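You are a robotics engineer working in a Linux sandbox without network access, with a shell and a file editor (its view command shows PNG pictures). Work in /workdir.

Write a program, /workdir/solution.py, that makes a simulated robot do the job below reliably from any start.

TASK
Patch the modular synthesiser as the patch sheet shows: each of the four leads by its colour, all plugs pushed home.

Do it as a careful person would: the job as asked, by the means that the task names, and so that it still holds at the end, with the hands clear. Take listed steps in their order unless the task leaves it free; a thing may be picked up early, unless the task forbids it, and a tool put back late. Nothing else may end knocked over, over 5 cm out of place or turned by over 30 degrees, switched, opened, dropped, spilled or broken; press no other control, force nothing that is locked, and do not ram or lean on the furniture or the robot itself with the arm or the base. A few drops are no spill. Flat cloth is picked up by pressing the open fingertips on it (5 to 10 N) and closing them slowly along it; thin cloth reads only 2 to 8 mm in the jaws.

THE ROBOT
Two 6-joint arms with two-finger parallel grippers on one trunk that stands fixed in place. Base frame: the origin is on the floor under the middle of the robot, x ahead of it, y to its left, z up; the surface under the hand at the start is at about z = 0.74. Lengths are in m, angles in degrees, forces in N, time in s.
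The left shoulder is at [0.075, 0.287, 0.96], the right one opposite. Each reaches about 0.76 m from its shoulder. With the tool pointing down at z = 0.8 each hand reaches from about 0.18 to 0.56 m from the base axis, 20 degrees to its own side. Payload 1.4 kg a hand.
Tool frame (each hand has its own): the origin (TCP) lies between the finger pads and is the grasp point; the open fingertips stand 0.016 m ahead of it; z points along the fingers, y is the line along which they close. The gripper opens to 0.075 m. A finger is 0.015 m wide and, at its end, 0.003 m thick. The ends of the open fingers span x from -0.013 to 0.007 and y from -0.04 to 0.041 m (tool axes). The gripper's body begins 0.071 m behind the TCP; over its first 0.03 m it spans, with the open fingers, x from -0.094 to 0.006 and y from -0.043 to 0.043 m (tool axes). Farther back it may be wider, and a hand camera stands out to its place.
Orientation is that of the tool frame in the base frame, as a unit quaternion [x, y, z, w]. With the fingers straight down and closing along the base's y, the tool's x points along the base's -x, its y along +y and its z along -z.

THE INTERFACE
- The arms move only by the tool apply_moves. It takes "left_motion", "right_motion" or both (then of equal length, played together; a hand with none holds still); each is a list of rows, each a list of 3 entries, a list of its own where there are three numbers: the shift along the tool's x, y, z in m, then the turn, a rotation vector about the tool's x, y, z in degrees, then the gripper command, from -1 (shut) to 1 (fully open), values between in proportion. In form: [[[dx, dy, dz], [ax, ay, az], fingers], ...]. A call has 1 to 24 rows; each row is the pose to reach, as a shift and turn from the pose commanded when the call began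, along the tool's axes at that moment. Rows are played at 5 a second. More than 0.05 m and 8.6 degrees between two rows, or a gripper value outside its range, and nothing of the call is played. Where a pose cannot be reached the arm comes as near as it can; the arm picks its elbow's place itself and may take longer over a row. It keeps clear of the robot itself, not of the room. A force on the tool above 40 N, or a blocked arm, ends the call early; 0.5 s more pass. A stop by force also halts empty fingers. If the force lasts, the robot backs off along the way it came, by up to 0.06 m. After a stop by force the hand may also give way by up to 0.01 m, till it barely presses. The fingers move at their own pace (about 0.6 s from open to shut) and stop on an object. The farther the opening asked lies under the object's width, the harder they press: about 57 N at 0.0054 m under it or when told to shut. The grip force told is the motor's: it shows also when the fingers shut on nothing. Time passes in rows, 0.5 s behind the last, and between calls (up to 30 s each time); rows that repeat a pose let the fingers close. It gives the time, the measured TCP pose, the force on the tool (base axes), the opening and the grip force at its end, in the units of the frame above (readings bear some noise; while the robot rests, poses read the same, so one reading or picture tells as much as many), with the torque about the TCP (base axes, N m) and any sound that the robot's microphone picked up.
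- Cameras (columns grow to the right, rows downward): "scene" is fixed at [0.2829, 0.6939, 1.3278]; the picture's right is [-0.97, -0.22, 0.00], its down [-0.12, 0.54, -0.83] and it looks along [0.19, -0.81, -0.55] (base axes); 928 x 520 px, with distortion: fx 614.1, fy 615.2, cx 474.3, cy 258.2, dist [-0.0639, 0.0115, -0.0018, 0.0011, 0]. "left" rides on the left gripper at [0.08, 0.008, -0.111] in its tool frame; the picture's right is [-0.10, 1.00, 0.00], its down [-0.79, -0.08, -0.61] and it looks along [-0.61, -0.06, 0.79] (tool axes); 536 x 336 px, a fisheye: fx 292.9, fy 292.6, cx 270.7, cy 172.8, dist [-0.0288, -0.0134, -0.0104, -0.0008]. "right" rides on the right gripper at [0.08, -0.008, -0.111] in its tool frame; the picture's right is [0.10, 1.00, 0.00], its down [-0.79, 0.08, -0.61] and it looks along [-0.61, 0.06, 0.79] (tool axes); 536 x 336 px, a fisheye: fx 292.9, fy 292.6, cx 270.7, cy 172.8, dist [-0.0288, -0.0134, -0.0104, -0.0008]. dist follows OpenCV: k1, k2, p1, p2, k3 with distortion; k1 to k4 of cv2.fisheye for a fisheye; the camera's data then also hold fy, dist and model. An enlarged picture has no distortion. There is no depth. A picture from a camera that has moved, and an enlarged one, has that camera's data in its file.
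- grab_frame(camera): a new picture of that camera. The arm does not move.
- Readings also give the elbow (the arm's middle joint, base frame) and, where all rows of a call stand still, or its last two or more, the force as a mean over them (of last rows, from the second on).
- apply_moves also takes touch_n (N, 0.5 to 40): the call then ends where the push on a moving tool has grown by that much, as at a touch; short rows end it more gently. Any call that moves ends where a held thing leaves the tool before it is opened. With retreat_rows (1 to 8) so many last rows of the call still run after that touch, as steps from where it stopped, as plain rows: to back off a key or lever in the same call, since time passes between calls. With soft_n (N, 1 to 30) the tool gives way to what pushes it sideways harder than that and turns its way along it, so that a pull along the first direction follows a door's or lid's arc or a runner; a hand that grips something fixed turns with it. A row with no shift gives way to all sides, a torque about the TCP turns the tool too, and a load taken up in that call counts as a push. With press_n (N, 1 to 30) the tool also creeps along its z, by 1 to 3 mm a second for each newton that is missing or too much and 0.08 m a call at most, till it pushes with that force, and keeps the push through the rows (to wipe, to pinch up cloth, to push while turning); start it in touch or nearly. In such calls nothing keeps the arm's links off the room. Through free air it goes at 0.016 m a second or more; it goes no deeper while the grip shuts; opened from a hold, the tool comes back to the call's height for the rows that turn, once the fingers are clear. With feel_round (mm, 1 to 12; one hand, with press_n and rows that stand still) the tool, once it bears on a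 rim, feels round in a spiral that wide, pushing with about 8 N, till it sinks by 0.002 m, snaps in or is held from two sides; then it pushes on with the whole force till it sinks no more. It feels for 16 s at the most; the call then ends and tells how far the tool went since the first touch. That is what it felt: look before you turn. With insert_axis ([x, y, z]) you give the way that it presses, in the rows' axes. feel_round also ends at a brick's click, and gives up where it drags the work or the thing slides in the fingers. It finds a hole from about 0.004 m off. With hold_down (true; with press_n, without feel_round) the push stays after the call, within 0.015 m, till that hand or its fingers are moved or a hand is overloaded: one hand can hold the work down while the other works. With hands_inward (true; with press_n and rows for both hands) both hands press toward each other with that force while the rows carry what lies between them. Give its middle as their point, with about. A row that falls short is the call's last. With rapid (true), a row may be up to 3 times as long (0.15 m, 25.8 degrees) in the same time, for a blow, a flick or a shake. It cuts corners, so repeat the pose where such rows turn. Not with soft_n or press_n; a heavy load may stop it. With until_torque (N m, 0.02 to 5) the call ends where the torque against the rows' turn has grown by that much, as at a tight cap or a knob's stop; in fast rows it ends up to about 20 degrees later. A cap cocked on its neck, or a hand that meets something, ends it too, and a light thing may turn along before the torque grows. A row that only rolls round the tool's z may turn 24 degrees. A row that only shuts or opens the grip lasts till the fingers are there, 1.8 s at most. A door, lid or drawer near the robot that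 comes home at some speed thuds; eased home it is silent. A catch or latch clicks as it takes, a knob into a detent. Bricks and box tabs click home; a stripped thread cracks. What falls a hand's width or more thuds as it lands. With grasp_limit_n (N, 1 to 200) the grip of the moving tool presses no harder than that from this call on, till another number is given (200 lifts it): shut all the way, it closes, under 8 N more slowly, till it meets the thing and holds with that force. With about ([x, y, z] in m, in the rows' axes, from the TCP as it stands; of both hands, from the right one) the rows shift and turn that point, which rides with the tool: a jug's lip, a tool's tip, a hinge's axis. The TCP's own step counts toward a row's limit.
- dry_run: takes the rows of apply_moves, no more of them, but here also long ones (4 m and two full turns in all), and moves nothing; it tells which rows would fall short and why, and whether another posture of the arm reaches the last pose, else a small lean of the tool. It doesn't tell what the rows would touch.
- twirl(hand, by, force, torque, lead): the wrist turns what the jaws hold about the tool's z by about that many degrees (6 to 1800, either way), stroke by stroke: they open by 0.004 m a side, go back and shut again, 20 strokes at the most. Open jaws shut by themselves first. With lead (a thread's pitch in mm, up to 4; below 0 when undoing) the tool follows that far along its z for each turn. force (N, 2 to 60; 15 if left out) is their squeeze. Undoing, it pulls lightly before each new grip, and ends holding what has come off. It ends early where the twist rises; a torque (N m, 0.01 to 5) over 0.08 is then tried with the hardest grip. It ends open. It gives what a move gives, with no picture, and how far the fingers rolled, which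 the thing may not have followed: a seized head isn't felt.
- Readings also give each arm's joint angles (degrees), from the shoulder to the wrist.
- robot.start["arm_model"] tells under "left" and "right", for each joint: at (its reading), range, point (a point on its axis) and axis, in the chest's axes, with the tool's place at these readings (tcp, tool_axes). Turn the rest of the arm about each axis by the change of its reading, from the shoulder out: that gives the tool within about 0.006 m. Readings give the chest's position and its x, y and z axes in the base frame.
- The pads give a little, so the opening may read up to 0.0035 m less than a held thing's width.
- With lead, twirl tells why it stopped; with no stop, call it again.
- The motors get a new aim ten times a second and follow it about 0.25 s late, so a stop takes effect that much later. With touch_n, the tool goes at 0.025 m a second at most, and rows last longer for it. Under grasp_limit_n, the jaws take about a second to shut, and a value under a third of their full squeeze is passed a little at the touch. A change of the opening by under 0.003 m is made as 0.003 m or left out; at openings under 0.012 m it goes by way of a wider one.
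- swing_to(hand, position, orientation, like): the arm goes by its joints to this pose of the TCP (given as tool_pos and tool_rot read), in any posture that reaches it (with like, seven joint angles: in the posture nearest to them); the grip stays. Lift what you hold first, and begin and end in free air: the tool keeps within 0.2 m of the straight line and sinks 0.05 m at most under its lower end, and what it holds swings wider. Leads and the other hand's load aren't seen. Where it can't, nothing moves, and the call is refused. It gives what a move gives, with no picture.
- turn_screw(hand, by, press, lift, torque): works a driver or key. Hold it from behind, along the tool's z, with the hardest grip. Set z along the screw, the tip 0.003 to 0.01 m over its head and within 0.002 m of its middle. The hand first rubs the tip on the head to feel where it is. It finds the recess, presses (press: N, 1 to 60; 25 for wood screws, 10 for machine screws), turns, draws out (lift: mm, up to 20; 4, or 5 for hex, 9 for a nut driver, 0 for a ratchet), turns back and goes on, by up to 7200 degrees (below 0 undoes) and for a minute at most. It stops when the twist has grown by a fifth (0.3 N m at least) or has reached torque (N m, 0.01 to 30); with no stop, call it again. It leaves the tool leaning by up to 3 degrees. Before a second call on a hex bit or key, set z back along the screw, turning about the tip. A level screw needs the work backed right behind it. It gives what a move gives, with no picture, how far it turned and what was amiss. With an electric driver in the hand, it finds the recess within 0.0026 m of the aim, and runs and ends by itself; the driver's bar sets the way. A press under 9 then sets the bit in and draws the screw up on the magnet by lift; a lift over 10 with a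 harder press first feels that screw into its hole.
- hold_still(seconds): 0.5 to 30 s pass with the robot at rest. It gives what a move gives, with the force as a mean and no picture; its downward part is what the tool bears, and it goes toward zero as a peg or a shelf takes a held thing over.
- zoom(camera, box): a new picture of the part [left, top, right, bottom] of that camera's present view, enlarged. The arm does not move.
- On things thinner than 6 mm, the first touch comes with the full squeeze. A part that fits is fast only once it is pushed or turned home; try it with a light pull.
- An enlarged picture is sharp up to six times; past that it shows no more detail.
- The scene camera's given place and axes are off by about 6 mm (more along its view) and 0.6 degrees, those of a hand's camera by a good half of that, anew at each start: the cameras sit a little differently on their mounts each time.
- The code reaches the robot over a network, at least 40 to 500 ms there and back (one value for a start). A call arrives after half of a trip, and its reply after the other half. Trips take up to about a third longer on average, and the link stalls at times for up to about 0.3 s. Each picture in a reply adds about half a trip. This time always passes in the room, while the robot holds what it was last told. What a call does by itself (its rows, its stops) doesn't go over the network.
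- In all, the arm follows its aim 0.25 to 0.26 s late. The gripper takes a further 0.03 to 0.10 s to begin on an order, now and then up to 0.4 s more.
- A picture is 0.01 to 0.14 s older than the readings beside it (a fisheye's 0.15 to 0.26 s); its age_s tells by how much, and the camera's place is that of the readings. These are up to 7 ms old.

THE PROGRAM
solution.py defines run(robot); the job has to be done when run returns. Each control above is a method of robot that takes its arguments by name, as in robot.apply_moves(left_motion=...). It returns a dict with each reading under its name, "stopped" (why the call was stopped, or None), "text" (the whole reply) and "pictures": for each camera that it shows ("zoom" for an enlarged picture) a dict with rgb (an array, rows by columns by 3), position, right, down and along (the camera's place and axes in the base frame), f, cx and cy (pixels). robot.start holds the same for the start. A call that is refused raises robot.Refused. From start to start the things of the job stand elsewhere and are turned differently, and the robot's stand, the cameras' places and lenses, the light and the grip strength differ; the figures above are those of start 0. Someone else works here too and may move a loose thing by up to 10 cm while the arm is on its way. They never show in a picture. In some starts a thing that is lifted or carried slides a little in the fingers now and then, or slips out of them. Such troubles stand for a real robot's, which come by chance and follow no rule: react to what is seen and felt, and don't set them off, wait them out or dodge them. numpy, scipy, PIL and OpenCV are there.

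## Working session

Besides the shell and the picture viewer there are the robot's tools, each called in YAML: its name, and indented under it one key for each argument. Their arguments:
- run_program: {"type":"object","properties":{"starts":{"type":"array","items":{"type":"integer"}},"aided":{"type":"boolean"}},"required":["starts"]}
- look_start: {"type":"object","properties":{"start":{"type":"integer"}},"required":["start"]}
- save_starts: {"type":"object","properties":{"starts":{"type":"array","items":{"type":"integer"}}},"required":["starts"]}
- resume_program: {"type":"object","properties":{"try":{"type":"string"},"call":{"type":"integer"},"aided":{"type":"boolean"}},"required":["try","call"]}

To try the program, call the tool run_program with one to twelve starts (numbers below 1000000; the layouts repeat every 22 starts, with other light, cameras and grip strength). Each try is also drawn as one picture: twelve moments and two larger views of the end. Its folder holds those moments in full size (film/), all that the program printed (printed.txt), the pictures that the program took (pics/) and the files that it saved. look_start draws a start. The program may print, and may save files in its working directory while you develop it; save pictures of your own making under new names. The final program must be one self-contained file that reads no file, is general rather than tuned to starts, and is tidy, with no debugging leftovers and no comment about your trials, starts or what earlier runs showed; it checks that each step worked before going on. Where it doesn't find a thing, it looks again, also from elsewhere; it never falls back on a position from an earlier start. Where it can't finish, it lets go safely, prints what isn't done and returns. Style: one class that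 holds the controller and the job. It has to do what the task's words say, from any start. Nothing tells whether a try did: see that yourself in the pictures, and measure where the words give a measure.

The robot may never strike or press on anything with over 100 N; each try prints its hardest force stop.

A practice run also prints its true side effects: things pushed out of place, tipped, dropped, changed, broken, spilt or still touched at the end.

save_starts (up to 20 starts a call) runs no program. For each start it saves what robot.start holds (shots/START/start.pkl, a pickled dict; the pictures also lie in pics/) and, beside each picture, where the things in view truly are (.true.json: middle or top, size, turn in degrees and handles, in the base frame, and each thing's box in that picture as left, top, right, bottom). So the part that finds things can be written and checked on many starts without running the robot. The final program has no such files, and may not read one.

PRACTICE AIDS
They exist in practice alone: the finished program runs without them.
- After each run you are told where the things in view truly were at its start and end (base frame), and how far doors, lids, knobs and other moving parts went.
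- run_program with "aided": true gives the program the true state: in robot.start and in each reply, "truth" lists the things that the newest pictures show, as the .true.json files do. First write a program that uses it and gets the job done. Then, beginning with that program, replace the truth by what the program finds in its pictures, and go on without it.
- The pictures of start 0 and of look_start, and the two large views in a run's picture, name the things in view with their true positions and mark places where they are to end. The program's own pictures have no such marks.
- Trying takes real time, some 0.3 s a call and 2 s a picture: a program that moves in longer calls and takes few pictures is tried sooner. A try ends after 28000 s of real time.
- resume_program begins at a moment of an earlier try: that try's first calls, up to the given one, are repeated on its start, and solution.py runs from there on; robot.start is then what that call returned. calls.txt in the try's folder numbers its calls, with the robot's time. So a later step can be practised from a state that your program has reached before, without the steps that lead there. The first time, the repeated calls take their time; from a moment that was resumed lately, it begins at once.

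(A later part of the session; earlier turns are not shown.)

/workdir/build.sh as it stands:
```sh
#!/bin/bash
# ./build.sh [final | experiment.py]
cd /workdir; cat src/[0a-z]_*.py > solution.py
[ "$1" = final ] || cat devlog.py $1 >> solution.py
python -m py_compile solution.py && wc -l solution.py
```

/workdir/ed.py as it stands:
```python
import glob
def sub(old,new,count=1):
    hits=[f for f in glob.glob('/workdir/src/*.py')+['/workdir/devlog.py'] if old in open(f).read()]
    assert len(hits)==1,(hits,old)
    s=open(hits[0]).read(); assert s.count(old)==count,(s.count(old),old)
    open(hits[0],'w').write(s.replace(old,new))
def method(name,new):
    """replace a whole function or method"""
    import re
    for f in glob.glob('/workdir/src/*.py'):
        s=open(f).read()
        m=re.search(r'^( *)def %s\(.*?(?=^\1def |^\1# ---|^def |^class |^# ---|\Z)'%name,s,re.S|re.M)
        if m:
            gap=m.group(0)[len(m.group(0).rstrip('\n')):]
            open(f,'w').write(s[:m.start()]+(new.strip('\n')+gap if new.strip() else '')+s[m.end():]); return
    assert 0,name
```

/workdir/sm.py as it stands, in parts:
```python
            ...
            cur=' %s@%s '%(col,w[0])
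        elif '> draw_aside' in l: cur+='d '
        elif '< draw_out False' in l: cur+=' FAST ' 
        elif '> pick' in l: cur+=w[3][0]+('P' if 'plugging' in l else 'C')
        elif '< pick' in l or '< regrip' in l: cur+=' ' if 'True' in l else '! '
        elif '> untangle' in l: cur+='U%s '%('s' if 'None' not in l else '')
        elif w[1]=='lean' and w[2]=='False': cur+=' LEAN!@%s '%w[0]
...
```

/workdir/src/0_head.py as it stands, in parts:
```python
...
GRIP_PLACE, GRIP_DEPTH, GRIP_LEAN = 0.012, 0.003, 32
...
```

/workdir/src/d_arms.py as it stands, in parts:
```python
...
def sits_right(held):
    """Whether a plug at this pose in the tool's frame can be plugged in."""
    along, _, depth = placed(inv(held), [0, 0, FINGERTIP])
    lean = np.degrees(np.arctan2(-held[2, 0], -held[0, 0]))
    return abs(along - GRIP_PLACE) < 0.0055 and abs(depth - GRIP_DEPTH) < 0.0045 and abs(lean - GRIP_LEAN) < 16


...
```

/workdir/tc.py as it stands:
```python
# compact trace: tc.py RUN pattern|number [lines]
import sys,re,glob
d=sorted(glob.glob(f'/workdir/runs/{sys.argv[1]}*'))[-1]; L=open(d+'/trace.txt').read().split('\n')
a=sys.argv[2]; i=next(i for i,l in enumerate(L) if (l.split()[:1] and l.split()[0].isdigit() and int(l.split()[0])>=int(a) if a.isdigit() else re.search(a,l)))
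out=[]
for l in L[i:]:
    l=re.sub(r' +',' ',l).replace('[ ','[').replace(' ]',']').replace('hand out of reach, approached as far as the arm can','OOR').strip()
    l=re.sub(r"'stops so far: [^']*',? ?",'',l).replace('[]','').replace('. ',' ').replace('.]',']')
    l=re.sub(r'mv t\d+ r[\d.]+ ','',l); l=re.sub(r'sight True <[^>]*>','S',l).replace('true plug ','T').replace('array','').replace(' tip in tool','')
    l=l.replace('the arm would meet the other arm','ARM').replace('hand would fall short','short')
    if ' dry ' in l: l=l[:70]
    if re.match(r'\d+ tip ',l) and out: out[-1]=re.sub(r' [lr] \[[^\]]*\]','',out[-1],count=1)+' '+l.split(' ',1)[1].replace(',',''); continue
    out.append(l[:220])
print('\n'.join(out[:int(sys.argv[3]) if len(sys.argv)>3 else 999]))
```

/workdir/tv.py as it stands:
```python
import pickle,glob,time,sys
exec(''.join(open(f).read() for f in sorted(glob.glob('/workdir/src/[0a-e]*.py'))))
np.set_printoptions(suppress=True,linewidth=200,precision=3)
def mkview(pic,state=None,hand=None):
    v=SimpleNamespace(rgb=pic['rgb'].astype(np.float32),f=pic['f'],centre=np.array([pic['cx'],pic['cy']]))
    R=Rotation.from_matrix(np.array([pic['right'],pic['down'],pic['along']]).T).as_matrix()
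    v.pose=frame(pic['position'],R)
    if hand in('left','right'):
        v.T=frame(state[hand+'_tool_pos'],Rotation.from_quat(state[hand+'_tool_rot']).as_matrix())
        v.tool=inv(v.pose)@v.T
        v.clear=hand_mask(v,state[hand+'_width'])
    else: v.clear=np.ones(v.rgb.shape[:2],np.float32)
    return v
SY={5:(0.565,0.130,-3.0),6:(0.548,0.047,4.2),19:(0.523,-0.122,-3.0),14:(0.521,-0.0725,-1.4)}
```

```bash
cd /workdir && cat > /tmp/p.py <<'E'
from ed import *
sub("abs(depth - GRIP_DEPTH) < 0.0045","abs(depth + GRIP_DEPTH) < 0.0045")
E
PYTHONPATH=. python /tmp/p.py && ./build.sh && python - <<'E'
s=open('/workdir/sm.py').read()
s=s.replace("elif '> untangle' in l: cur+='U%s '%('s' if 'None' not in l else '')","""elif '> pull_out' in l: cur+='PULL '
        elif '> catch ' in l: cur+='c'+w[3][0]
        elif '< close_in' in l: cur+=' ' if 'True' in l else '!@%s '%w[0]
        elif '< locate_hanging []' in l: cur+='?@%s '%w[0]
        elif '> retake' in l: cur+='RETAKE '""").replace("elif '> draw_aside' in l: cur+='d '\n        ","")
open('/workdir/sm.py','w').write(s)
E
```

```text
1691 solution.py
```

run_program:
  starts: [134]
  aided: true

```text
start 134: the program ran to its end; ended at 871 s after 786 calls; force stops 0; side effects: none; picture: runs/030_start134/film.png
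truly, at the start (base frame, m): red synthesiser lead middle [0.389, 0.161, 0.744]; red patch plug middle [0.31, 0.114, 0.746], turned -45.0 degrees; red patch plug middle [0.329, 0.09, 0.745], turned -54.0 degrees; yellow synthesiser lead middle [0.39, -0.243, 0.743]; yellow patch plug middle [0.302, -0.276, 0.745], turned -56.0 degrees; yellow patch plug middle [0.327, -0.313, 0.745], turned -56.0 degrees; green synthesiser lead middle [0.368, 0.192, 0.744]; green patch plug middle [0.287, 0.238, 0.745], turned -105.0 degrees; green patch plug middle [0.274, 0.2, 0.745], turned -108.0 degrees; blue synthesiser lead middle [0.351, 0.058, 0.743]; blue patch plug middle [0.257, 0.055, 0.745], turned -75.0 degrees; blue patch plug middle [0.268, 0.013, 0.745], turned -75.0 degrees; oscillator knob middle [0.552, 0.098, 0.805], turned to -0.0 degrees (shut -135.0, open 135.0); amplifier knob middle [0.554, -0.142, 0.805], turned to -0.0 degrees (shut -135.0, open 135.0); envelope knob middle [0.553, -0.082, 0.805], turned to -0.0 degrees (shut -135.0, open 135.0); filter knob middle [0.553, 0.038, 0.805], turned to -0.0 degrees (shut -135.0, open 135.0)
truly, at the end (base frame, m): red synthesiser lead middle [0.565, 0.08, 0.859]; red patch plug middle [0.518, 0.113, 0.808], turned 157.0 degrees; red patch plug middle [0.519, 0.053, 0.808], turned -1.0 degrees; yellow synthesiser lead middle [0.538, 0.036, 0.874]; yellow patch plug middle [0.486, 0.038, 0.808], turned -179.0 degrees; yellow patch plug middle [0.519, -0.007, 0.808], turned 24.0 degrees; green synthesiser lead middle [0.539, -0.139, 0.844]; green patch plug middle [0.519, -0.097, 0.808], turned 135.0 degrees; green patch plug middle [0.487, -0.142, 0.808], turned 46.0 degrees; blue synthesiser lead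 middle [0.428, -0.029, 0.781]; blue patch plug middle [0.331, -0.048, 0.745], turned 135.0 degrees; blue patch plug middle [0.446, -0.019, 0.791], turned -160.0 degrees; modular synthesiser middle [0.531, -0.022, 0.77], turned -90.0 degrees; wave knob middle [0.553, -0.022, 0.805], turned to 0.0 degrees (shut -135.0, open 135.0); filter knob middle [0.553, 0.038, 0.805], turned to 0.0 degrees (shut -135.0, open 135.0); envelope knob middle [0.553, -0.082, 0.805], turned to 0.0 degrees (shut -135.0, open 135.0)
truly, parts that move: oscillator knob turns from -135 (shut) to 135 (open) degrees: -0 at the start, -0 to -0 on the way, 0 at the end; amplifier knob turns from -135 (shut) to 135 (open) degrees: -0 at the start, -0 to -0 on the way, 0 at the end; envelope knob turns from -135 (shut) to 135 (open) degrees: -0 at the start, -0 to -0 on the way, 0 at the end; filter knob turns from -135 (shut) to 135 (open) degrees: -0 at the start, -0 to -0 on the way, 0 at the end; wave knob turns from -135 (shut) to 135 (open) degrees: -0 at the start, -0 to -0 on the way, 0 at the end
The blue lead has to be taken up again: the right hand did not catch the hanging plug.
The blue lead has to be taken up again: the left hand did not get where it was sent.
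The blue lead has to be taken up again: the left hand did not get where it was sent.
The blue lead has to be taken up again: the left hand did not get where it was sent.
The blue lead has to be taken up again: the left hand did not get where it was sent.
The blue lead has to be taken up again: a blue plug is not to be seen on the table.
The blue lead has to be taken up again: the right hand did not get where it was sent.
The blue lead has to be taken up again: the left hand did not get where it was sent.
The blue lead has to be taken up again: the left hand did not get where it was sent.
The blue lead has to be taken up again: the left hand did not get where it was sent.
The blue lead has to be taken up again: the left hand did not get where it was sent.
The blue lead has to be taken up again: the left hand did not get where it was sent.
Stopping: the left hand did not get where it was sent.
Not done: the blue lead has 2 of its plugs still loose.
calls 786 real 1576
```

```bash
cd /workdir && python sm.py 030 | cut -c1-400; python tc.py 030 "> take_lead" 95
```

```text
030_start134
 R@21 0ClC ! cr cl!@76 !@91 !@106  | r@123 t0 h1 e0 n3 19/0.0 ok . g-0.0 | l@147 t0 h1 e0 n3 19/0.0 ok . g-0.0 
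 B@172 0ClC ! cr!@209 !@224 !@240 !@255 !@271  [271 catch RuntimeError('the right hand did not catch the hanging plug')]  THUD@273 
 B@274  [276 find_panel RuntimeError('the left hand did not get where it was sent')] 
 B@277 2CrC ! cl cr?@328 ?@339  [341 catch RuntimeError('the left hand did not get where it was sent')]  STOP@342 
 B@344  [346 find_panel RuntimeError('the left hand did not get where it was sent')] 
 B@347  [349 find_panel RuntimeError('the left hand did not get where it was sent')] 
 B@350 5C [391 survey RuntimeError('a blue plug is not to be seen on the table')] 
 Y@392 0CrC ! cl cr!@447 !@462 !@477  | r@494 t1 h1 e0 n7 19/0.0 ok . g-0.2 | l@524 t1 h1 e0 n2 16/0 ok . g0.3 
 G@552 0ClC ! cr cl  LEAN!@608  LEAN!@611 cr | l@633 t1 h1 e0 n3 19/0.0 ok . g-0.1 | r@665 t0 h1 e0 n3 19/0.0 ok . g0.0 
 B@697 0CrC ! cl?@731 ?@742 ?@753 ?@764  [766 catch RuntimeError('the right hand did not get where it was sent')]  THUD@768 
 B@769  STOP@771  [771 find_panel RuntimeError('the left hand did not get where it was sent')] 
 B@772  STOP@774  [774 find_panel RuntimeError('the left hand did not get where it was sent')] 
 B@775  STOP@777  [777 find_panel RuntimeError('the left hand did not get where it was sent')] 
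 B@778  STOP@779  STOP@780  [780 find_panel RuntimeError('the left hand did not get where it was sent')] 
 B@781  STOP@782  STOP@783  [783 find_panel RuntimeError('the left hand did not get where it was sent')]  STOP@785  STOP@786 
21 > take_lead 0
21 > find_panel
22 6 l [388.5 120.8 998] [-10.4 24.4 -0.6] F[-0.6 1.1 -0.4] w74.9 g0 r [388.8 -121.3 997.2] [9.5 23.9 1.2] F[-0.3 -1 -0.3] w74.9 g0
24 < find_panel [[_,<[-102 -105 381.6] h59>],[_,<[64.1 -107.4 371.5] h122>]]
24 > pick_up 0 None
24 > survey
25 6 l [329.4 121.7 1000.7] [-0.6 -2.7 -0.7] F[-0.1 0.4 0.6] w74.9 g0 r [328.4 -119.7 999.2] [-0.8 -3.4 1.2] F[-0.9 -0.4 -0.5] w74.9 g0
27 < survey [[<[302.6 109.2 745.1] h46>,<[320.4 85.9 745.1] h37>],[_,_]]
28 5 r [308.4 -237.4 967.4] [-1.1 -4.1 1.5] F[0.6 0.9 1.2] w74.9 g0
29 > pick left <[302.6 109.2 745.1] h46> carrying_grasp
31 11 l [310.8 119.9 796.1] [44.9 -1.1 -0.3] F[0.3 0.2 0] w60.2 g0
32 plug_near <[302.5 107 747.1] h45> err [-0.5 0.1 1.2] 0 tilt 0.7 true 3
34 4 l [310.4 116.4 774.5] [45 -0.9 -0.1] F[-0.5 1.3 0.1] w33.9 g0
35 plug_near <[301.8 106.7 747.8] h45> err [-1.2 -0.2 1.9] 0 tilt 0.2 true 3
37 2 l [308.7 116.2 770.3] [45 -1.2 -0.2] F[0.1 1.2 0.3] w22.1 g0
38 4 l [309.1 116 756.6] [44.6 -1.2 0.4] F[-0.7 0.4 2.6] w22.1 g0
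38 > shut_on left <[301.8 106.7 746.2] h45> False
39 4 l [307.8 116.7 756.7] [44.1 -1.2 0.6] F[0 0.6 3.3] w9.3 g58
40 inspect True grip [11.8 0.1 -5.1] axis 0.4 -0.1
40 < shut_on True
40 < pick True
40 < pick_up left
41 3 l [305.7 117.6 794] [44.2 -1.3 0.8] F[-1.2 1.3 -0.3] w9.3 g58
42 2 r [308.4 -237.3 967.3] [-1.1 -4.1 1.5] F[1 -0.1 0] w74.9 g0
43 19 l [331.1 117.2 1025] [-40.4 23.4 -0.4] F[0 0.1 0.2] w9.3 g58
43 > catch right
44 6 l [331.5 51.5 1099.6] [-40.5 23.6 -0.8] F[-0.7 0.6 -2] w9.3 g58
44 > locate_hanging right
45 8 r [310.5 -10.9 896.4] [9.3 40.4 1.2] F[-0.1 1 0.5] w74.9 g0
46 hanging <[392.3 -14.1 846.3] h-57> lean [0.1 -0.1] err [13.3 1.9 -3.7] true tilt 10
47 9 r [351.4 -83.9 897.7] [58.9 42.2 1.7] F[-0.9 0.1 0.6] w74.9 g0
48 hanging <[383 -8.7 846.6] h-23> lean [8.4 -3.5] err [4.4 6.7 -3.5] true tilt 10
48 < locate_hanging [[[183.8 -41.8 927.8],<[392.3 -14.1 846.3] h-57>],[[294.1 -200.6 926.2],<[383 -8.7 846.6] h-23>]]
48 > close_in right [[[183.8 -41.8 927.8],<[392.3 -14.1 846.3] h-57>],[[294.1 -200.6 926.2],<[383 -8.7 846.6] h-23>]]
48 > catching_yaw right <[380 -15.7 849.3] h7>
49 < catching_yaw _
50 7 r [351.4 -41 896.8] [27.5 47.4 9.4] F[-1.1 -0.7 -0.5] w49.9 g0
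51 5 r [359.3 -33 871.3] [27.9 47.3 8.9] F[0.8 -0.1 1.4] w34.9 g0
52 hanging <[379.5 -15.7 850.1] h11> lean [10.4 2] err [1.4 0.7 -0.1] true tilt 10
53 4 r [372 -23.1 867.4] [28.5 48.6 8] F[-0.6 -0.5 0.1] w28.2 g0
54 hanging <[380.6 -16 849.7] h10> lean [10.2 1.7] err [2.4 0.3 -0.4] true tilt 10
55 2 r [376.3 -20.5 869.7] [28.3 49.7 8.9] F[-0.2 0 1] w17.9 g0
55 > shut_on right <[380.5 -15.9 849.5] h3>
56 4 r [376.3 -20.7 869.7] [28.2 49.7 8.8] F[-0.9 0 -0.4] w9.0 g58
57 inspect True grip [13.1 0 -5.1] axis 31.7 -0.3
57 < shut_on True
57 < close_in True
57 > regrasp left
58 9 l [377.6 75.9 968] [-26.5 49.5 0.4] F[0.3 0.2 1.3] w9.3 g58 r [379.2 -75.1 963.2] [24.6 48.7 1.5] F[-0.2 0 0.3] w9.0 g58
59 7 l [355 85.5 960.3] [-31 49.5 -0.2] F[0.8 -1.4 0.3] w9.3 g58 r [334.7 -47.8 1082.5] [39.1 18.9 1.6] F[-0.9 -1 -1.6] w9.0 g58
60 2 l [354.9 86 959.8] [-31 49.5 0.3] F[0.3 -0.6 0.2] w30.1 g0
61 4 l [302.1 125.5 931.2] [-31.1 49.6 0] F[1.4 0.2 0.2] w30.1 g0
61 > catch left
62 2 r [334.7 -47.8 1082.6] [39.1 18.9 1.6] F[-0.9 -1.6 -0.6] w9.0 g58
62 > locate_hanging left
63 5 l [310.8 15.6 899.4] [-11.1 41.5 0] F[0.2 1.2 0.1] w74.9 g0
64 hanging <[399.1 40.6 838.3] h-77> lean [0.4 -1.9] err [12.1 2.3 -1.7] true tilt 19
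65 9 l [358.3 110.7 890.4] [-60.7 42.4 -0] F[-1.2 1.1 0.2] w74.9 g0
66 hanging <[377.8 30.1 836.8] h21> lean [17.2 6.5] err [2.8 -0.7 -1.7] true tilt 21
66 < locate_hanging [[[182.2 41.3 931.4],<[399.1 40.6 838.3] h-77>],[[295.8 225.6 921.3],<[377.8 30.1 836.8] h21>]]
66 > close_in left [[[182.2 41.3 931.4],<[399.1 40.6 838.3] h-77>],[[295.8 225.6 921.3],<[377.8 30.1 836.8] h21>]]
66 > catching_yaw left <[374 41.3 843.6] h-7>
67 < catching_yaw _
68 8 l [354.6 65.5 895.3] [-25.2 37.2 -12] F[0.3 0.8 1.1] w49.9 g0
69 5 l [358 57.8 873.1] [-25.3 37.4 -12.1] F[-0.1 -0.1 0.2] w34.9 g0
70 hanging <[373.3 34 839.8] h-3> lean [23.4 -1.3] err [-0.6 1.7 0.9] true tilt 21
71 4 l [370.3 44.5 861.6] [-23.7 35.4 -13.8] F[-0.7 0.5 0.3] w27.8 g0
72 hanging <[377 30.9 838.6] h-7> lean [24.5 -2.9] err [-0.8 1.4 0.6] true tilt 21
73 2 l [370.1 44.1 861.7] [-23.3 35.2 -13.8] F[-0.3 0.2 0.1] w17.9 g0
73 > shut_on left <[370.8 37.8 842.6] h-6>
74 4 l [369.9 44.1 861.8] [-23.5 35.1 -13.8] F[-0.6 1 -0.3] w0.0 g44
75 2 l [369.9 44 861.9] [-23.5 35.1 -13.8] F[-1.2 0.8 0.1] w22.1 g0
75 < shut_on False
76 4 l [344.8 69.3 909.4] [-23.3 35.2 -13.8] F[0.7 -1.1 -0.3] w49.9 g0
76 < close_in False
77 2 r [334.8 -47.6 1082.7] [39.1 19 1.6] F[-1.5 0.2 -0.6] w9.0 g58
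77 > locate_hanging left
78 5 l [311.4 13.4 898.6] [-11.1 41.2 0.1] F[-0.3 1.2 -0.3] w74.9 g0
79 hanging <[378.1 28.2 838.2] h54> lean [1.4 2] err [0.4 1.5 2.2] true tilt 21
80 9 l [336.2 97.6 889.2] [-60.7 42.3 -0.3] F[-1.6 -0.1 -0.7] w74.9 g0
81 hanging <[376.2 26.6 835.9] h29> lean [15.9 8.6] err [1 1.2 -0.6] true tilt 21
81 < locate_hanging [[[182.9 38.9 931.5],<[378.1 28.2 838.2] h54>],[[274.1 212.7 920.3],<[376.2 26.6 835.9] h29>]]
81 > close_in left [[[182.9 38.9 931.5],<[378.1 28.2 838.2] h54>],[[274.1 212.7 920.3],<[376.2 26.6 835.9] h29>]]
81 > catching_yaw left <[375.5 28.5 837.4] h3>
82 < catching_yaw _
83 9 l [353.9 56.6 886.5] [-21.7 39.5 -16.2] F[-0.5 -0.4 0.8] w49.9 g0
84 5 l [359.8 45.7 866.5] [-21.8 39.6 -16.3] F[0.2 0.1 2.1] w34.9 g0
85 hanging <[375.4 25.8 836.4] h1> lean [22 0.5] err [1.2 -1.1 -0.3] true tilt 21
86 4 l [371.4 36.6 855.9] [-22 39.3 -16] F[0.2 0.3 0.4] w28.2 g0
87 hanging <[378.2 25 835.2] h-3> lean [22.3 -1.1] err [0.1 -0.1 -0.6] true tilt 21
88 2 l [375.1 34.7 858.2] [-22.2 39.2 -15.5] F[-0.7 1 -0.7] w17.9 g0
88 > shut_on left <[375.2 27.7 836.6] h1>
89 4 l [375 34.6 858] [-22.2 39.2 -15.5] F[1.4 -1 0.5] w0.0 g45
90 2 l [374 35 857.3] [-22.3 39 -15.3] F[-0.1 -0.6 0] w22.1 g0
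90 < shut_on False
```

```bash
cd /workdir && rm -f view/m.png && python rv.py 030 4 390 64 66 70 72 85 87 52 54 && python tc.py 030 "91" 60 | cut -c1-170
```

```text
[64, 66, 70, 72, 85, 87, 52, 54]
91 5 l [345.9 60.5 902.7] [-22.3 39.2 -15.3] F[1.7 0.1 0.2] w49.9 g0
91 < close_in False
92 6 r [318.7 -13.7 1079.4] [9.3 22.2 1] F[-2.2 -2.2 -2.1] w9.0 g58
92 > locate_hanging left
93 5 l [329.1 40.3 899.1] [-16.8 40.3 -7.9] F[-0.2 0.9 -0.2] w74.9 g0 ['left OOR: row 3 (row 3: ARM; short by 0.016 m and 7.0 degrees)']
94 hanging <[390 30.9 833.7] h-52> lean [1.3 -1.7] err [5.2 -0.4 -1.3] true tilt 22
95 9 l [348.5 99.3 887.6] [-60.9 42.3 -0.2] F[-0.6 0.1 -0.2] w74.9 g0
96 hanging <[385.8 28.9 834.1] h15> lean [12.9 3.5] err [3.1 -1.5 -1.2] true tilt 22
96 < locate_hanging [[[209.7 92.6 932.9],<[390 30.9 833.7] h-52>],[[286.6 214.4 918.8],<[385.8 28.9 834.1] h15>]]
96 > close_in left [[[209.7 92.6 932.9],<[390 30.9 833.7] h-52>],[[286.6 214.4 918.8],<[385.8 28.9 834.1] h15>]]
96 > catching_yaw left <[383.9 32.8 835.5] h-21>
97 < catching_yaw _
98 7 l [362.4 52.1 888.9] [-30.8 37.6 -5.9] F[-0.9 0.5 0.6] w49.9 g0
99 5 l [367.3 47.6 865] [-30.9 37.3 -5.8] F[0.4 0.8 0.4] w34.9 g0
100 hanging <[384 32.3 835.7] h-23> lean [20.6 -8.7] err [2.6 -0.2 -0.1] true tilt 22
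101 4 l [379.5 38.2 854.9] [-30.7 37.5 -5.8] F[-0.6 0.3 0.6] w28.2 g0
102 hanging <[394.2 23.9 831.2] h-25> lean [20.5 -9.4] err [-0.2 1.3 -0.6] true tilt 21
103 2 l [384.4 34.2 857.4] [-31.2 37 -5.8] F[-0.5 1.1 0.5] w17.9 g0
103 > shut_on left <[385 31 835] h-23>
104 4 l [384.5 34.4 857.6] [-31.2 36.8 -5.7] F[-0.8 0.6 0.5] w0.0 g44
105 2 l [385.5 33.8 857.7] [-31.2 37.1 -5.7] F[-0.1 0.1 0.1] w22.1 g0
105 < shut_on False
106 5 l [358.1 54.9 905.4] [-31.2 37 -5.6] F[1.2 -1.1 -0.4] w49.9 g0
106 < close_in False
107 10 r [364.1 -68 1080.5] [68.7 24.2 2.1] F[-1.8 -1.2 -2.7] w9.0 g58
107 > locate_hanging left
108 5 l [311.6 15.5 899.2] [-11.3 41.2 0.1] F[0.1 -0.5 1.2] w74.9 g0
109 hanging <[364.8 18.8 837.9] h77> lean [2.8 11.9] err [-1.7 1.9 2.6] true tilt 20
110 9 l [323.7 90.7 888.9] [-60.8 41.9 -0.4] F[0.1 -0.5 -0.8] w74.9 g0
111 hanging <[365.7 17.5 834.8] h50> lean [13.4 15.8] err [1 1.3 -0.9] true tilt 20
111 < locate_hanging [[[183.2 41.6 932],<[364.8 18.8 837.9] h77>],[[262.1 205.9 920.8],<[365.7 17.5 834.8] h50>]]
111 > close_in left [[[183.2 41.6 932],<[364.8 18.8 837.9] h77>],[[262.1 205.9 920.8],<[365.7 17.5 834.8] h50>]]
111 > catching_yaw left <[365.1 18.8 835.9] h34>
112 < catching_yaw _
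113 12 l [340.8 53.8 881.7] [-12.5 46.7 -27.9] F[-0.3 -0.1 0] w49.9 g0
114 5 l [343.4 42 856] [-12.8 46 -27.5] F[0.5 1.1 -0.4] w34.9 g0
115 hanging <[364.8 16.4 835] h30> lean [18.2 10.5] err [0.9 -0.8 -0.7] true tilt 20
116 4 l [361.4 28.8 852.9] [-12 46.6 -28] F[0 -0.5 0.2] w28.2 g0
117 hanging <[366.1 15.8 835.1] h28> lean [19 10.1] err [3.4 -0.4 -0.7] true tilt 21
118 2 l [360.4 29.2 852.4] [-12.4 46 -28] F[-0.5 0 -0.5] w17.9 g0
118 > shut_on left <[364.7 17.5 835.4] h34>
119 4 l [360.7 28.8 852.9] [-12.3 46.1 -28.1] F[0.3 0 -0.6] w9.3 g58
120 inspect True grip [9.8 -0 -2.8] axis 32.0 0.2
120 < shut_on True
120 < close_in True
120 > plug_in
120 > gauge
121 14 l [376.9 158.1 876.1] [-26.3 49.1 0.1] F[1.6 -0.4 -0.7] w9.3 g58 r [381.2 7.8 878.3] [24.4 48.9 1.4] F[0.1 0 0.6] w9.0 g58
122 lean True grip [12.9 0 -5.3] axis 29.7 -0.3 tilt 10.4 10
123 lean True grip [9.5 -0 -1.2] axis 30.4 0.2 tilt 10.3 9
123 > seat right [-12 75 0]
123 > approach right [-12 75 0]
124 6 l [426.9 197.1 863.2] [-18.2 59.1 1.7] F[-0.4 0.2 0.4] w9.3 g58 r [472.1 49.2 859.4] [25.1 58.9 0.7] F[-1 -0.4 0.1] w9.0 g58
125 S pitch 0.2 tip [-55 75.8 28.5] T[476 54 850] tilt 1
125 > find_hole right [-12 75 0] [0,0,0]
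125 > aim right [-12 75 0]
126 4 r [515.2 48 847.1] [23.2 59.5 2.7] F[-0.2 -0.6 0.2] w9.0 g58
127 inspect True grip [13.3 0 -5.2] axis 29.7 -0.0
128 sight False <[533.8 -20.4 799.7] h0> pitch -0.0 tip [-12 75.1 15.8] T[519 53 838] tilt 0
129 3 r [511.4 46.1 834] [23.5 59.6 3] F[0.4 0 0.6] w9.0 g58
```

View /workdir/runs/030_start134/film.png

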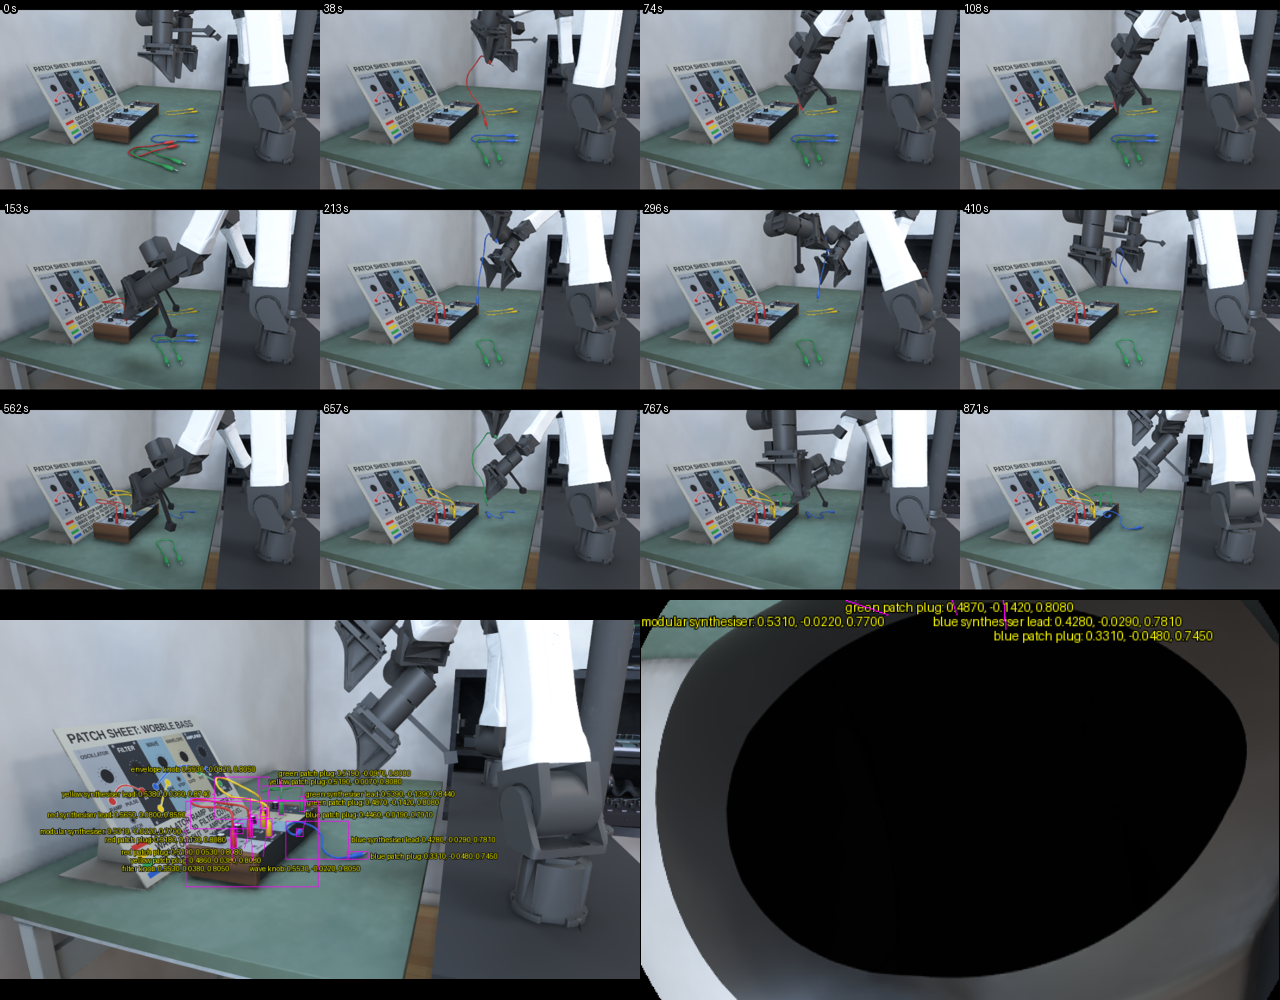

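View /workdir/view/m.png

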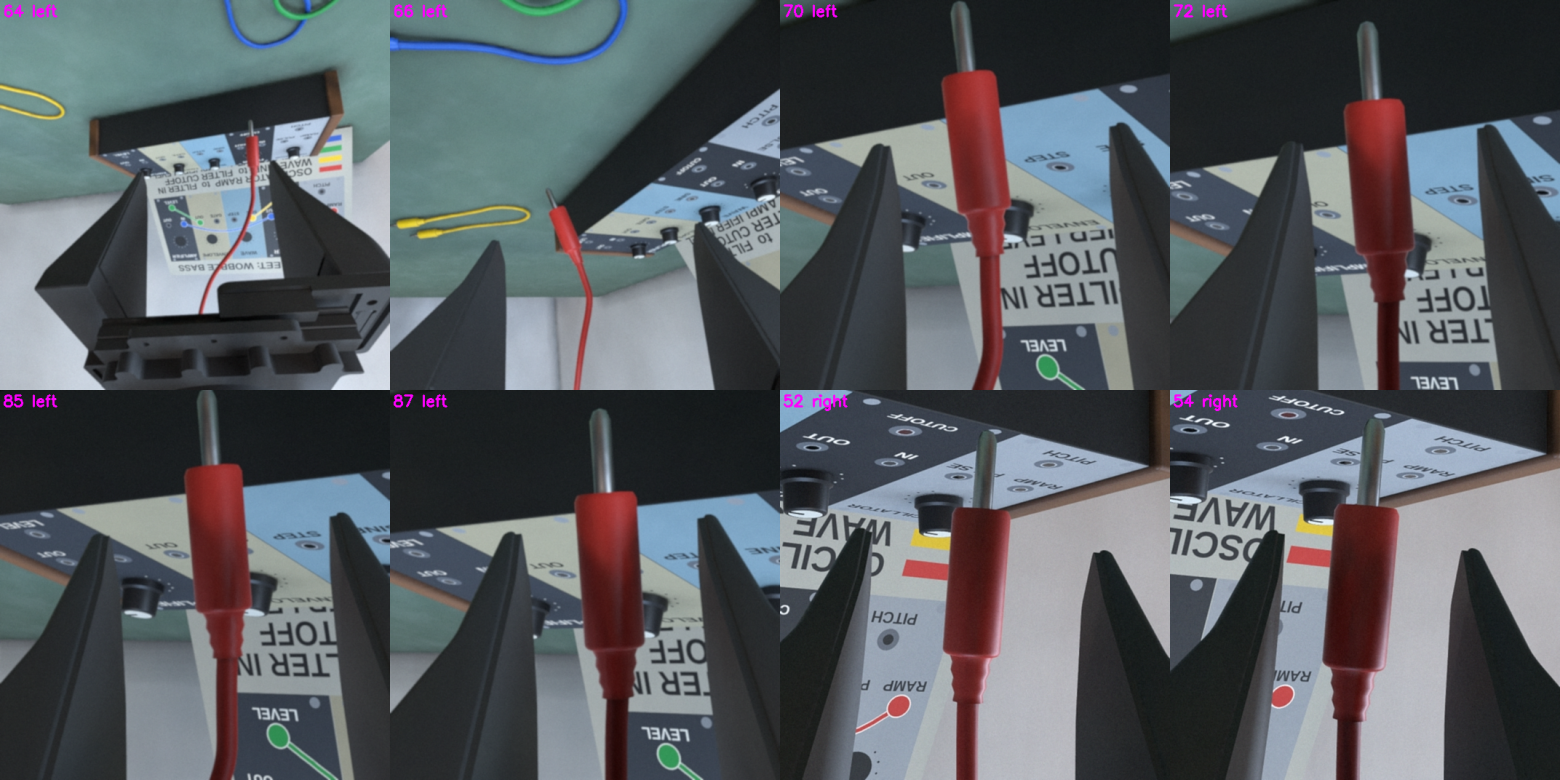

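```bash
cd /workdir && python tc.py 030 "191" 125 | grep -v "catching_yaw\|locate_hanging\|> close_in\|shut_on" | cut -c1-190
```

```text
191 inspect True grip [11.9 -0.1 -4.3] axis 11.4 0.2
191 < pick True
191 < pick_up left
192 3 l [270.5 18.3 798.6] [14 -13.8 0.1] F[-1.8 2 -0.3] w9.0 g58
193 2 r [310.2 -251.9 970] [-1 -4.3 1.5] F[0.3 -0.6 0.7] w74.9 g0
194 16 l [331.9 15.1 1027.3] [-41 23 -0.5] F[2.9 -2.2 2.2] w9.3 g58
194 > catch right
195 5 l [331.4 48.1 1092.4] [-40.8 23.4 -0.4] F[-0.7 0 -1.4] w9.0 g58
196 9 r [308.9 -14.8 899] [9.5 40.3 0.7] F[0.3 -0.7 0.2] w74.9 g0
197 hanging <[393.4 3.4 857.6] h-73> lean [2.3 -7.6] err [-9.2 -5 5.5] true tilt 8
198 9 r [352.7 -67.5 910.2] [58.7 42.1 2.1] F[-0.3 -0.4 0.1] w74.9 g0
199 hanging <[401.9 4.9 853.9] h-69> lean [3 -7.8] err [-1.6 -4.4 1.8] true tilt 8
201 9 r [369.1 -26.2 893.5] [21.1 58.4 17.5] F[0.6 -0.5 0.8] w49.9 g0
202 5 r [377 -17.6 867.4] [21.3 57.7 16.4] F[-0.8 -1.5 0.7] w34.9 g0
203 hanging <[402.7 9.5 852.8] h-66> lean [3.4 -7.6] err [-0.7 0.2 0.7] true tilt 8
204 4 r [394.3 -1.6 872] [21.8 56.3 16.4] F[-0.9 -0.7 0.1] w27.8 g0
205 hanging <[405 15.4 853.5] h-49> lean [5.4 -6.2] err [-0.1 -2.7 0.4] true tilt 8
206 2 r [393.8 -1.1 871.6] [22.3 53.9 15.5] F[-1.1 -0.2 -0.5] w17.9 g0
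207 4 r [393.8 -0.6 871.9] [22.2 54.1 15.7] F[-0.4 0.5 0.4] w0.0 g44
208 2 r [392.9 -1.4 870.7] [22.4 53.6 15.4] F[0.6 -0.7 -0.1] w22.1 g0
209 5 r [355.2 -32.1 905.2] [22.5 53.8 15.5] F[0.2 0.4 0.2] w49.9 g0
209 < close_in False
210 2 l [331.6 48 1092.6] [-40.7 23.5 -0.4] F[-1.1 0.1 -0.8] w9.3 g58
211 6 r [310.3 -15.4 898.1] [9.8 40.7 0.7] F[0.3 -1.4 0] w74.9 g0
212 hanging <[394 12.3 857] h-70> lean [3.3 -8.9] err [-10.5 -3.2 5.8] true tilt 9
213 9 r [354 -59.9 908.4] [58.5 42.1 2.2] F[0 0.7 0.8] w74.9 g0
214 hanging <[403.4 12.2 853.3] h-72> lean [2.6 -8.2] err [-1.2 -3.2 2.1] true tilt 9
216 10 r [371.1 -18.2 889.7] [19.6 59.9 18.9] F[0.5 -0.5 0.9] w49.9 g0
217 5 r [378.6 -8.1 866.1] [19 59.7 19.6] F[-0.3 -0.2 0.5] w34.9 g0
218 hanging <[405 17.2 852.2] h-64> lean [3.9 -8.1] err [0.7 1.8 1] true tilt 9
219 5 r [399 7.6 871.2] [20.4 57.2 17.9] F[-0.8 -1 -0.2] w28.2 g0
220 hanging <[406.5 21.3 854] h-48> lean [5.6 -6.1] err [0.5 -2.8 0.9] true tilt 8
221 2 r [395.6 5.9 867.7] [21.6 55.4 16.7] F[-0.9 -0.2 -0.9] w17.9 g0
222 4 r [395.8 5.6 867.6] [21.5 55.3 16.7] F[-0.8 -0.8 0] w0.0 g45
223 2 r [396 6.5 868.3] [21.6 55.5 16.6] F[0.2 1 -0.6] w22.1 g0
224 4 r [359.7 -23.9 899.1] [21.7 55.7 16.5] F[0.5 -0.1 0] w49.9 g0
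224 < close_in False
225 6 l [315.2 13.5 1088.8] [-11.3 26.7 0.2] F[-0.3 0.9 -0.5] w9.3 g58
226 7 r [332.5 -20.3 898.1] [14.5 47.1 8] F[1.1 0.9 0.1] w74.9 g0 ['right OOR: row 4 (row 4: ARM; short by 0.005 m and 3.0 degrees)']
227 hanging <[390.1 16.6 853.5] h-61> lean [4.4 -8] err [-4.2 -3.8 3.3] true tilt 8
228 9 r [348.5 -54.8 906] [58.7 41.7 2.1] F[-0.3 -0.4 0.3] w74.9 g0
229 hanging <[394.5 18.2 850.6] h-63> lean [4.5 -8.9] err [0.3 -2.4 0.5] true tilt 8
231 10 r [361.7 -13.7 891.4] [20 56.6 18.6] F[-0.6 -0.7 0.9] w49.9 g0
232 5 r [368.1 -4.5 865.1] [20.4 56.3 18.1] F[-0.1 0.1 0] w34.9 g0
233 hanging <[393.6 19.9 850.8] h-54> lean [5.3 -7.4] err [-0.4 -0.4 0.7] true tilt 8
234 5 r [389.3 11.4 869.2] [19.5 56.2 18.7] F[-1.1 -0.3 -0.2] w28.2 g0
235 hanging <[396.3 19.8 850.5] h-35> lean [7.8 -5.5] err [2.7 -0.1 0.4] true tilt 8
236 2 r [388 8.6 866.1] [20.8 53.9 17.2] F[-0.4 0.1 -1.1] w17.9 g0
237 4 r [387.9 8.9 866.1] [20.9 53.7 17.2] F[-1.1 0.1 0.5] w9.0 g58
238 inspect False grip [10 0.1 -1.6] axis 32.3 -0.3
239 2 r [387.9 9.1 866.2] [20.9 53.5 17] F[0.4 -0.2 -0.1] w22.1 g0
240 5 r [349.4 -20.5 900] [21.3 53.5 16.4] F[0.3 1 -0.5] w49.9 g0
240 < close_in False
241 10 l [363.4 69.8 1092.7] [-70.4 23.9 -0.4] F[-0.6 -0.2 -0.9] w9.3 g58
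242 6 r [307.3 -15.6 897.1] [9.6 40.5 0.3] F[-1.3 -1.5 0.1] w74.9 g0
243 hanging <[394.9 4.7 854.3] h-73> lean [2.5 -8] err [-10.7 -2.7 6.2] true tilt 10
244 9 r [352.4 -67.9 907.5] [58.6 41.7 2.1] F[-0.6 0.4 -0.4] w74.9 g0
245 hanging <[409.2 9.5 846.9] h-95> lean [-0.8 -8.8] err [3.1 1.9 -1.2] true tilt 10
247 10 r [370.8 -26.3 884.8] [21.6 62.8 16.4] F[-0.3 -0.8 0.5] w49.9 g0
248 5 r [379.9 -15.5 860.5] [21.9 62.1 16.1] F[-0.4 -0.6 -0.2] w34.9 g0
249 hanging <[407.9 8.8 848.7] h-95> lean [-0.7 -8.5] err [1.7 1.3 0.6] true tilt 10
250 5 r [399.8 -0.6 866.3] [22.5 61 15.4] F[-0.1 0.1 -0.2] w28.2 g0
251 hanging <[413 15.9 849] h-76> lean [1.8 -6.9] err [-0.7 -3.3 -0.1] true tilt 8
252 2 r [399.2 0.8 863.8] [23.8 57.4 14] F[0.8 0.6 -1.2] w17.9 g0
253 4 r [399.9 0.2 863.6] [23.8 57.4 14] F[0.8 0.2 -0.3] w0.0 g10
254 2 r [399.7 0.3 863.5] [23.9 57.2 13.8] F[-0.1 0.9 1] w22.1 g0
255 5 r [359.5 -30 896.4] [24.3 57.2 13.1] F[0.9 1.6 -1.1] w49.9 g0
255 < close_in False
256 24 l [316.7 -22.2 1062] [-22.9 68 -32.2] F[-0.1 -0.3 1] w9.3 g58
257 24 l [315.5 -22.8 1060.8] [-56.4 72.1 -62.7] F[-3.3 0.9 -0.5] w9.0 g58 ['left OOR: row 10 (row 10: joint 4 at its end (1 is at the shoulder); short by 0.001 m and 5.0 degrees)']
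258 7 r [290.2 -72.6 894.2] [10 40.2 0.4] F[-0.8 -2 -0.8] w74.9 g0
259 hanging <[361.6 -78.5 857.7] h-82> lean [1.5 -11.4] err [11.9 3.5 -0.5] true tilt 10
260 9 r [317.6 -149.7 911.3] [58.5 42.2 1.8] F[-0.3 0.4 -0.5] w74.9 g0
261 hanging <[357.3 -87.7 848.8] h-141> lean [-6.7 -5.4] err [8.1 2.3 -4.3] true tilt 5
263 6 r [325.9 -121.7 882.3] [50.6 72.5 -0.1] F[0.9 -0.4 1] w49.9 g0
264 5 r [334.7 -108.1 859.6] [49.6 71.9 0.9] F[-0.4 0.2 0.3] w34.9 g0
265 hanging None
266 4 r [352 -92.1 867.4] [49.2 72.8 1.2] F[0.2 0.1 -0.5] w28.2 g0
267 hanging None
268 2 r [350 -92.6 865.3] [49.8 71.9 1.1] F[0 0.3 -0.6] w17.9 g0
269 4 r [350.6 -92.2 866] [50.3 72.1 0.5] F[1 0 0.4] w0.0 g44
270 2 r [350.5 -92.5 866] [49.9 72 0.7] F[-0.1 -1.5 -1.8] w22.1 g0
271 5 r [312.4 -134.5 887] [49.5 72.2 1] F[1.6 0.8 -0.3] w49.9 g0
271 < close_in False
271 ! catch RuntimeError('the right hand did not catch the hanging plug')
271 ! take_lead RuntimeError('the right hand did not catch the hanging plug')
271 > lay_down
272 24 l [315.7 -26.4 1067.7] [-60.4 84.8 -58.6] F[0.7 -1 0.6] w9.0 g58 r [311 -134.7 896] [49.4 71.9 1.2] F[-0.1 0.3 -0.6] w49.9 g0 ['left OOR: row 3 (row 3: joint 4, 5 at its end (1 is at 
273 3 l [315.9 -25.7 1070.1] [-62.4 85.3 -56.5] F[0.1 -0.5 -0.5] w22.1 g0 ['heard: thud, thud']
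```

```bash
cd /workdir && python tc.py 030 "305" 70 | grep -v "catching_yaw\|locate_hanging\|> close_in\|shut_on" | cut -c1-200; python tc.py 030 "716" 28 | grep -v "catching_yaw\|locate_hanging\|> close_in\|shut_on" | cut -c1-200; rm -f view/m.png; python rv.py 030 4 390 238 265 319-327 722-726
```

```text
306 23 l [375.2 45.5 891.8] [17.7 40.2 -70.4] F[0.1 0.1 1.2] w49.9 g0
307 5 l [375.5 23.8 876.2] [17.6 39 -69.9] F[0.7 1.5 0.3] w34.9 g0
308 hanging <[400 -17.5 868.6] h57> lean [25.6 39.1] err [3.4 -3.7 0.4] true tilt 54
309 5 l [396.2 8.7 879.2] [16.4 32.1 -68.6] F[-0.2 0 0.6] w27.8 g0
310 hanging <[402 -14.4 869] h51> lean [28.7 35.2] err [5 -1.3 1.1] true tilt 53
311 2 l [395.6 9.8 879.2] [17.4 34.9 -70.5] F[-0.2 0.6 0.3] w17.9 g0
312 4 l [395.2 9.7 878.5] [17.3 34.9 -70.6] F[1 0.3 0.8] w8.6 g59
313 inspect True grip [9.4 -0 -3.5] axis 32.1 -0.1
313 < close_in True
313 > regrasp right
314 23 l [377.9 78.2 964.5] [-25.9 49.2 0.2] F[0.4 0.7 -1.1] w8.6 g58 r [380.7 -75.5 970.5] [23.9 49 2] F[0.3 0.2 0] w9.0 g58
315 6 l [333.6 50.7 1079.5] [-40.5 19.9 -0.3] F[-0.1 -1.6 1.4] w8.6 g58 r [353.8 -81.3 959.7] [29 49.1 1.6] F[1 0.3 -0.5] w9.0 g58
316 2 r [353.7 -81.2 959.7] [29 49.1 1.6] F[0.6 -0.8 0.3] w29.8 g0
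317 4 r [300.6 -119.4 931.4] [29.2 48.9 1.7] F[0.8 -0.1 0] w29.8 g0
317 > catch right
318 2 l [333.6 50.6 1079.4] [-40.5 19.9 -0.3] F[-0.1 -0.6 -0.7] w8.6 g58
319 5 r [310.4 -13 898.7] [9.7 40.4 0.5] F[0.1 -0.7 0.3] w74.9 g0
320 hanging <[406.1 49.7 872.7] h-76> lean [3.2 -12.4] err [3.7 1.6 8.5] true tilt 21
321 9 r [364.1 -23.1 923.7] [58.8 41.5 2.2] F[-0.7 0.7 -0.5] w74.9 g0
322 hanging None
323 5 r [349.1 -7.6 921.9] [41.6 40.9 1.6] F[-0.1 1.1 -0.9] w74.9 g0 ['right OOR: row 4 (row 4: ARM; short by 0.01 m and 7.0 degrees)']
324 hanging None
325 7 r [391.7 -32.5 927.1] [78.7 43 1.7] F[-0.6 0.3 0.4] w74.9 g0
326 hanging None
327 15 r [373.5 -5.8 924.2] [51.7 42.1 1.6] F[-0.1 -1.3 -0.2] w74.9 g0 ['right OOR: row 5 (row 5: ARM; short by 0.006 m and 5.0 degrees)']
328 hanging None
329 2 l [333.6 50.4 1079.5] [-40.5 19.9 -0.3] F[-0.5 1.2 -1.4] w8.6 g58
330 8 r [363.6 -6.7 919.6] [44.2 41.7 1.5] F[2.2 1.8 -0.1] w74.9 g0 ['right OOR: row 2 (row 2: ARM; short by 0.008 m and 5.0 degrees)']
331 hanging <[337.8 42 861.6] h-45> lean [14.2 -14.1] err [-0.7 -5.5 5] true tilt 29
332 4 r [303.2 -29.1 915.3] [58.4 42.2 1.5] F[1.6 1.3 1.3] w74.9 g0
333 hanging None
334 5 r [279.4 -5.4 916.5] [33.5 42.5 1.5] F[1.2 -0.3 0.4] w74.9 g0
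335 hanging None
336 8 r [324.9 -39.6 915.2] [78.6 42.9 2] F[-0.6 -1.1 0.1] w74.9 g0
337 hanging None
338 15 r [265.8 49.1 914] [-11.6 41 0.3] F[0.6 -2.1 0.6] w74.9 g0
339 hanging None
340 6 l [322.6 43.6 1076.6] [-28.7 19.6 0.9] F[0 1.5 -1] w8.6 g58 ['left OOR: row 3 (row 3: ARM; short by 0.007 m and 6.0 degrees)']
341 4 l [322.6 43.6 1076.5] [-28.7 19.6 0.9] F[-0.4 1 -1.1] w8.6 g58 ['left OOR: row 1 (row 1: ARM; short by 0.011 m and 6.0 degrees)']
341 ! catch RuntimeError('the left hand did not get where it was sent')
341 ! regrasp RuntimeError('the left hand did not get where it was sent')
341 ! take_lead RuntimeError('the left hand did not get where it was sent')
341 > lay_down
342 24 l [324.6 43.1 1086.1] [-28 20.9 0.3] F[-0.9 0.2 -0.6] w8.6 g58 r [265 33 932.2] [-9.9 38.8 -0.7] F[-0.1 -1.3 0.4] w74.9 g0 stopped in row 5 (left hand): the arm was blocked (arm near the other 
343 3 l [325.4 42.6 1088] [-27.9 21.2 0.2] F[-0.7 0.1 0.4] w21.8 g0 
344 2 l [326 42 1088.8] [-27.8 21.5 -0] F[-0.8 -0.3 -0.1] w21.8 g0 r [265 33 932.2] [-9.9 38.8 -0.7] F[0.2 0 0.7] w74.9 g0 
344 > take_lead 3
344 > find_panel
345 7 l [328.3 43.6 1085.3] [-27.4 21.6 -0.1] F[-0.8 0.4 -0.2] w21.8 g0 r [285.3 8.2 940.4] [-6.5 36.3 -1.3] F[0.3 -0.5 -0.1] w74.9 g0 ['left OOR: row 1 (row 1: ARM; short by 0.018 m and 2.0 degrees)'
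346 7 l [338.2 55.3 1073.9] [-24.7 22.6 -0.5] F[1.7 -3.5 4.2] w21.8 g0 r [291 -1.2 944.3] [-5 35.1 -0.9] F[-0.1 1.3 0.4] w74.9 g0 ['right OOR: row 1 (row 1: ARM; short by 0.016 m and 2.0 degrees)', ]
346 ! find_panel RuntimeError('the left hand did not get where it was sent')
346 ! take_lead RuntimeError('the left hand did not get where it was sent')
346 > lay_down
347 2 l [338.2 55.4 1073.6] [-24.5 22.8 -0.6] F[0.9 -0.1 1.5] w21.8 g0 r [290.9 -1.2 944.3] [-4.8 35.1 -1.1] F[0.4 0.8 -0.8] w74.9 g0 
347 > take_lead 4
347 > find_panel
348 6 l [348.9 69.4 1056.2] [-21.7 22.5 -0.4] F[1.2 -1.8 1.9] w21.8 g0 r [290.8 -1.1 944.2] [-4.7 35 -1] F[-0.7 0.4 -0.5] w74.9 g0 ['right OOR: row 1 (row 1: ARM; short by 0.034 m and 4.0 degrees)', ]
349 6 l [356.9 79.7 1043.7] [-19.8 22.5 -0] F[0.6 -1.8 1.8] w21.8 g0 r [295.9 -6.7 947] [-4.2 34.7 -0.7] F[0.3 0.6 -0.8] w74.9 g0 ['right OOR: row 1 (row 1: ARM; short by 0.026 m and 3.0 degrees)', ]
349 ! find_panel RuntimeError('the left hand did not get where it was sent')
349 ! take_lead RuntimeError('the left hand did not get where it was sent')
349 > lay_down
350 2 l [357.1 79.5 1043.9] [-19.8 22.6 -0.1] F[1 -1.3 0.5] w21.8 g0 r [295.9 -6.6 947] [-4.2 34.7 -0.7] F[0.5 0.4 -0.2] w74.9 g0 
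350 > take_lead 5
716 4 r [397.5 -155 755.7] [-58.6 22.3 -1.1] F[-0.6 -0.4 3.1] w8.6 g58 
717 inspect False grip [13.4 0 -3.5] axis -26.5 -0.0
717 < pick True
717 < pick_up right
718 3 r [397.9 -155.3 793.9] [-58.6 22.3 -1.3] F[-0.3 -0.1 -1] w8.6 g57 
719 2 l [307.5 239.8 970.4] [-0.1 -3.6 -0.9] F[0.6 0.1 -0.3] w74.6 g0 
720 21 r [329.3 -154.4 1027.8] [39.1 27.3 1.9] F[2.3 1.5 -0.3] w8.6 g58 
720 > catch left
721 8 r [330.9 -50.1 1122.6] [39.5 26.9 1.8] F[-0.3 -0.9 -1.4] w8.6 g58 
722 8 l [310.3 13.8 900.1] [-10.8 41.4 0] F[0.6 -0.1 1.7] w74.6 g0 
723 hanging None
724 9 l [348.1 69.7 898.2] [-60.2 42.6 -0.3] F[-1.3 0.1 0.2] w74.6 g0 
725 hanging None
726 5 l [324.1 47.6 896.3] [-35.7 41.5 -0] F[0.6 0.4 -0.1] w74.6 g0 
727 hanging None
728 8 l [374.5 79.7 898.4] [-80.4 42.7 0.2] F[0 0.3 1] w74.6 g0 
729 hanging None
730 14 l [311.5 -11.7 897] [9.2 40.9 0.6] F[-0.6 0.4 0] w74.6 g0 
731 hanging None
732 2 r [330.9 -49.9 1122.8] [39.5 26.9 1.8] F[-1 -0.1 -0.8] w8.6 g58 
733 4 l [310.8 15 895.8] [-10.6 41.2 0.4] F[-0.2 0.1 -0.2] w74.6 g0 
734 hanging None
735 9 l [348.5 70.2 898.6] [-60.6 42.3 -0.1] F[-0.7 0.4 -1.1] w74.6 g0 
736 hanging None
[238, 265, 320, 322, 324, 326, 723, 725]
```

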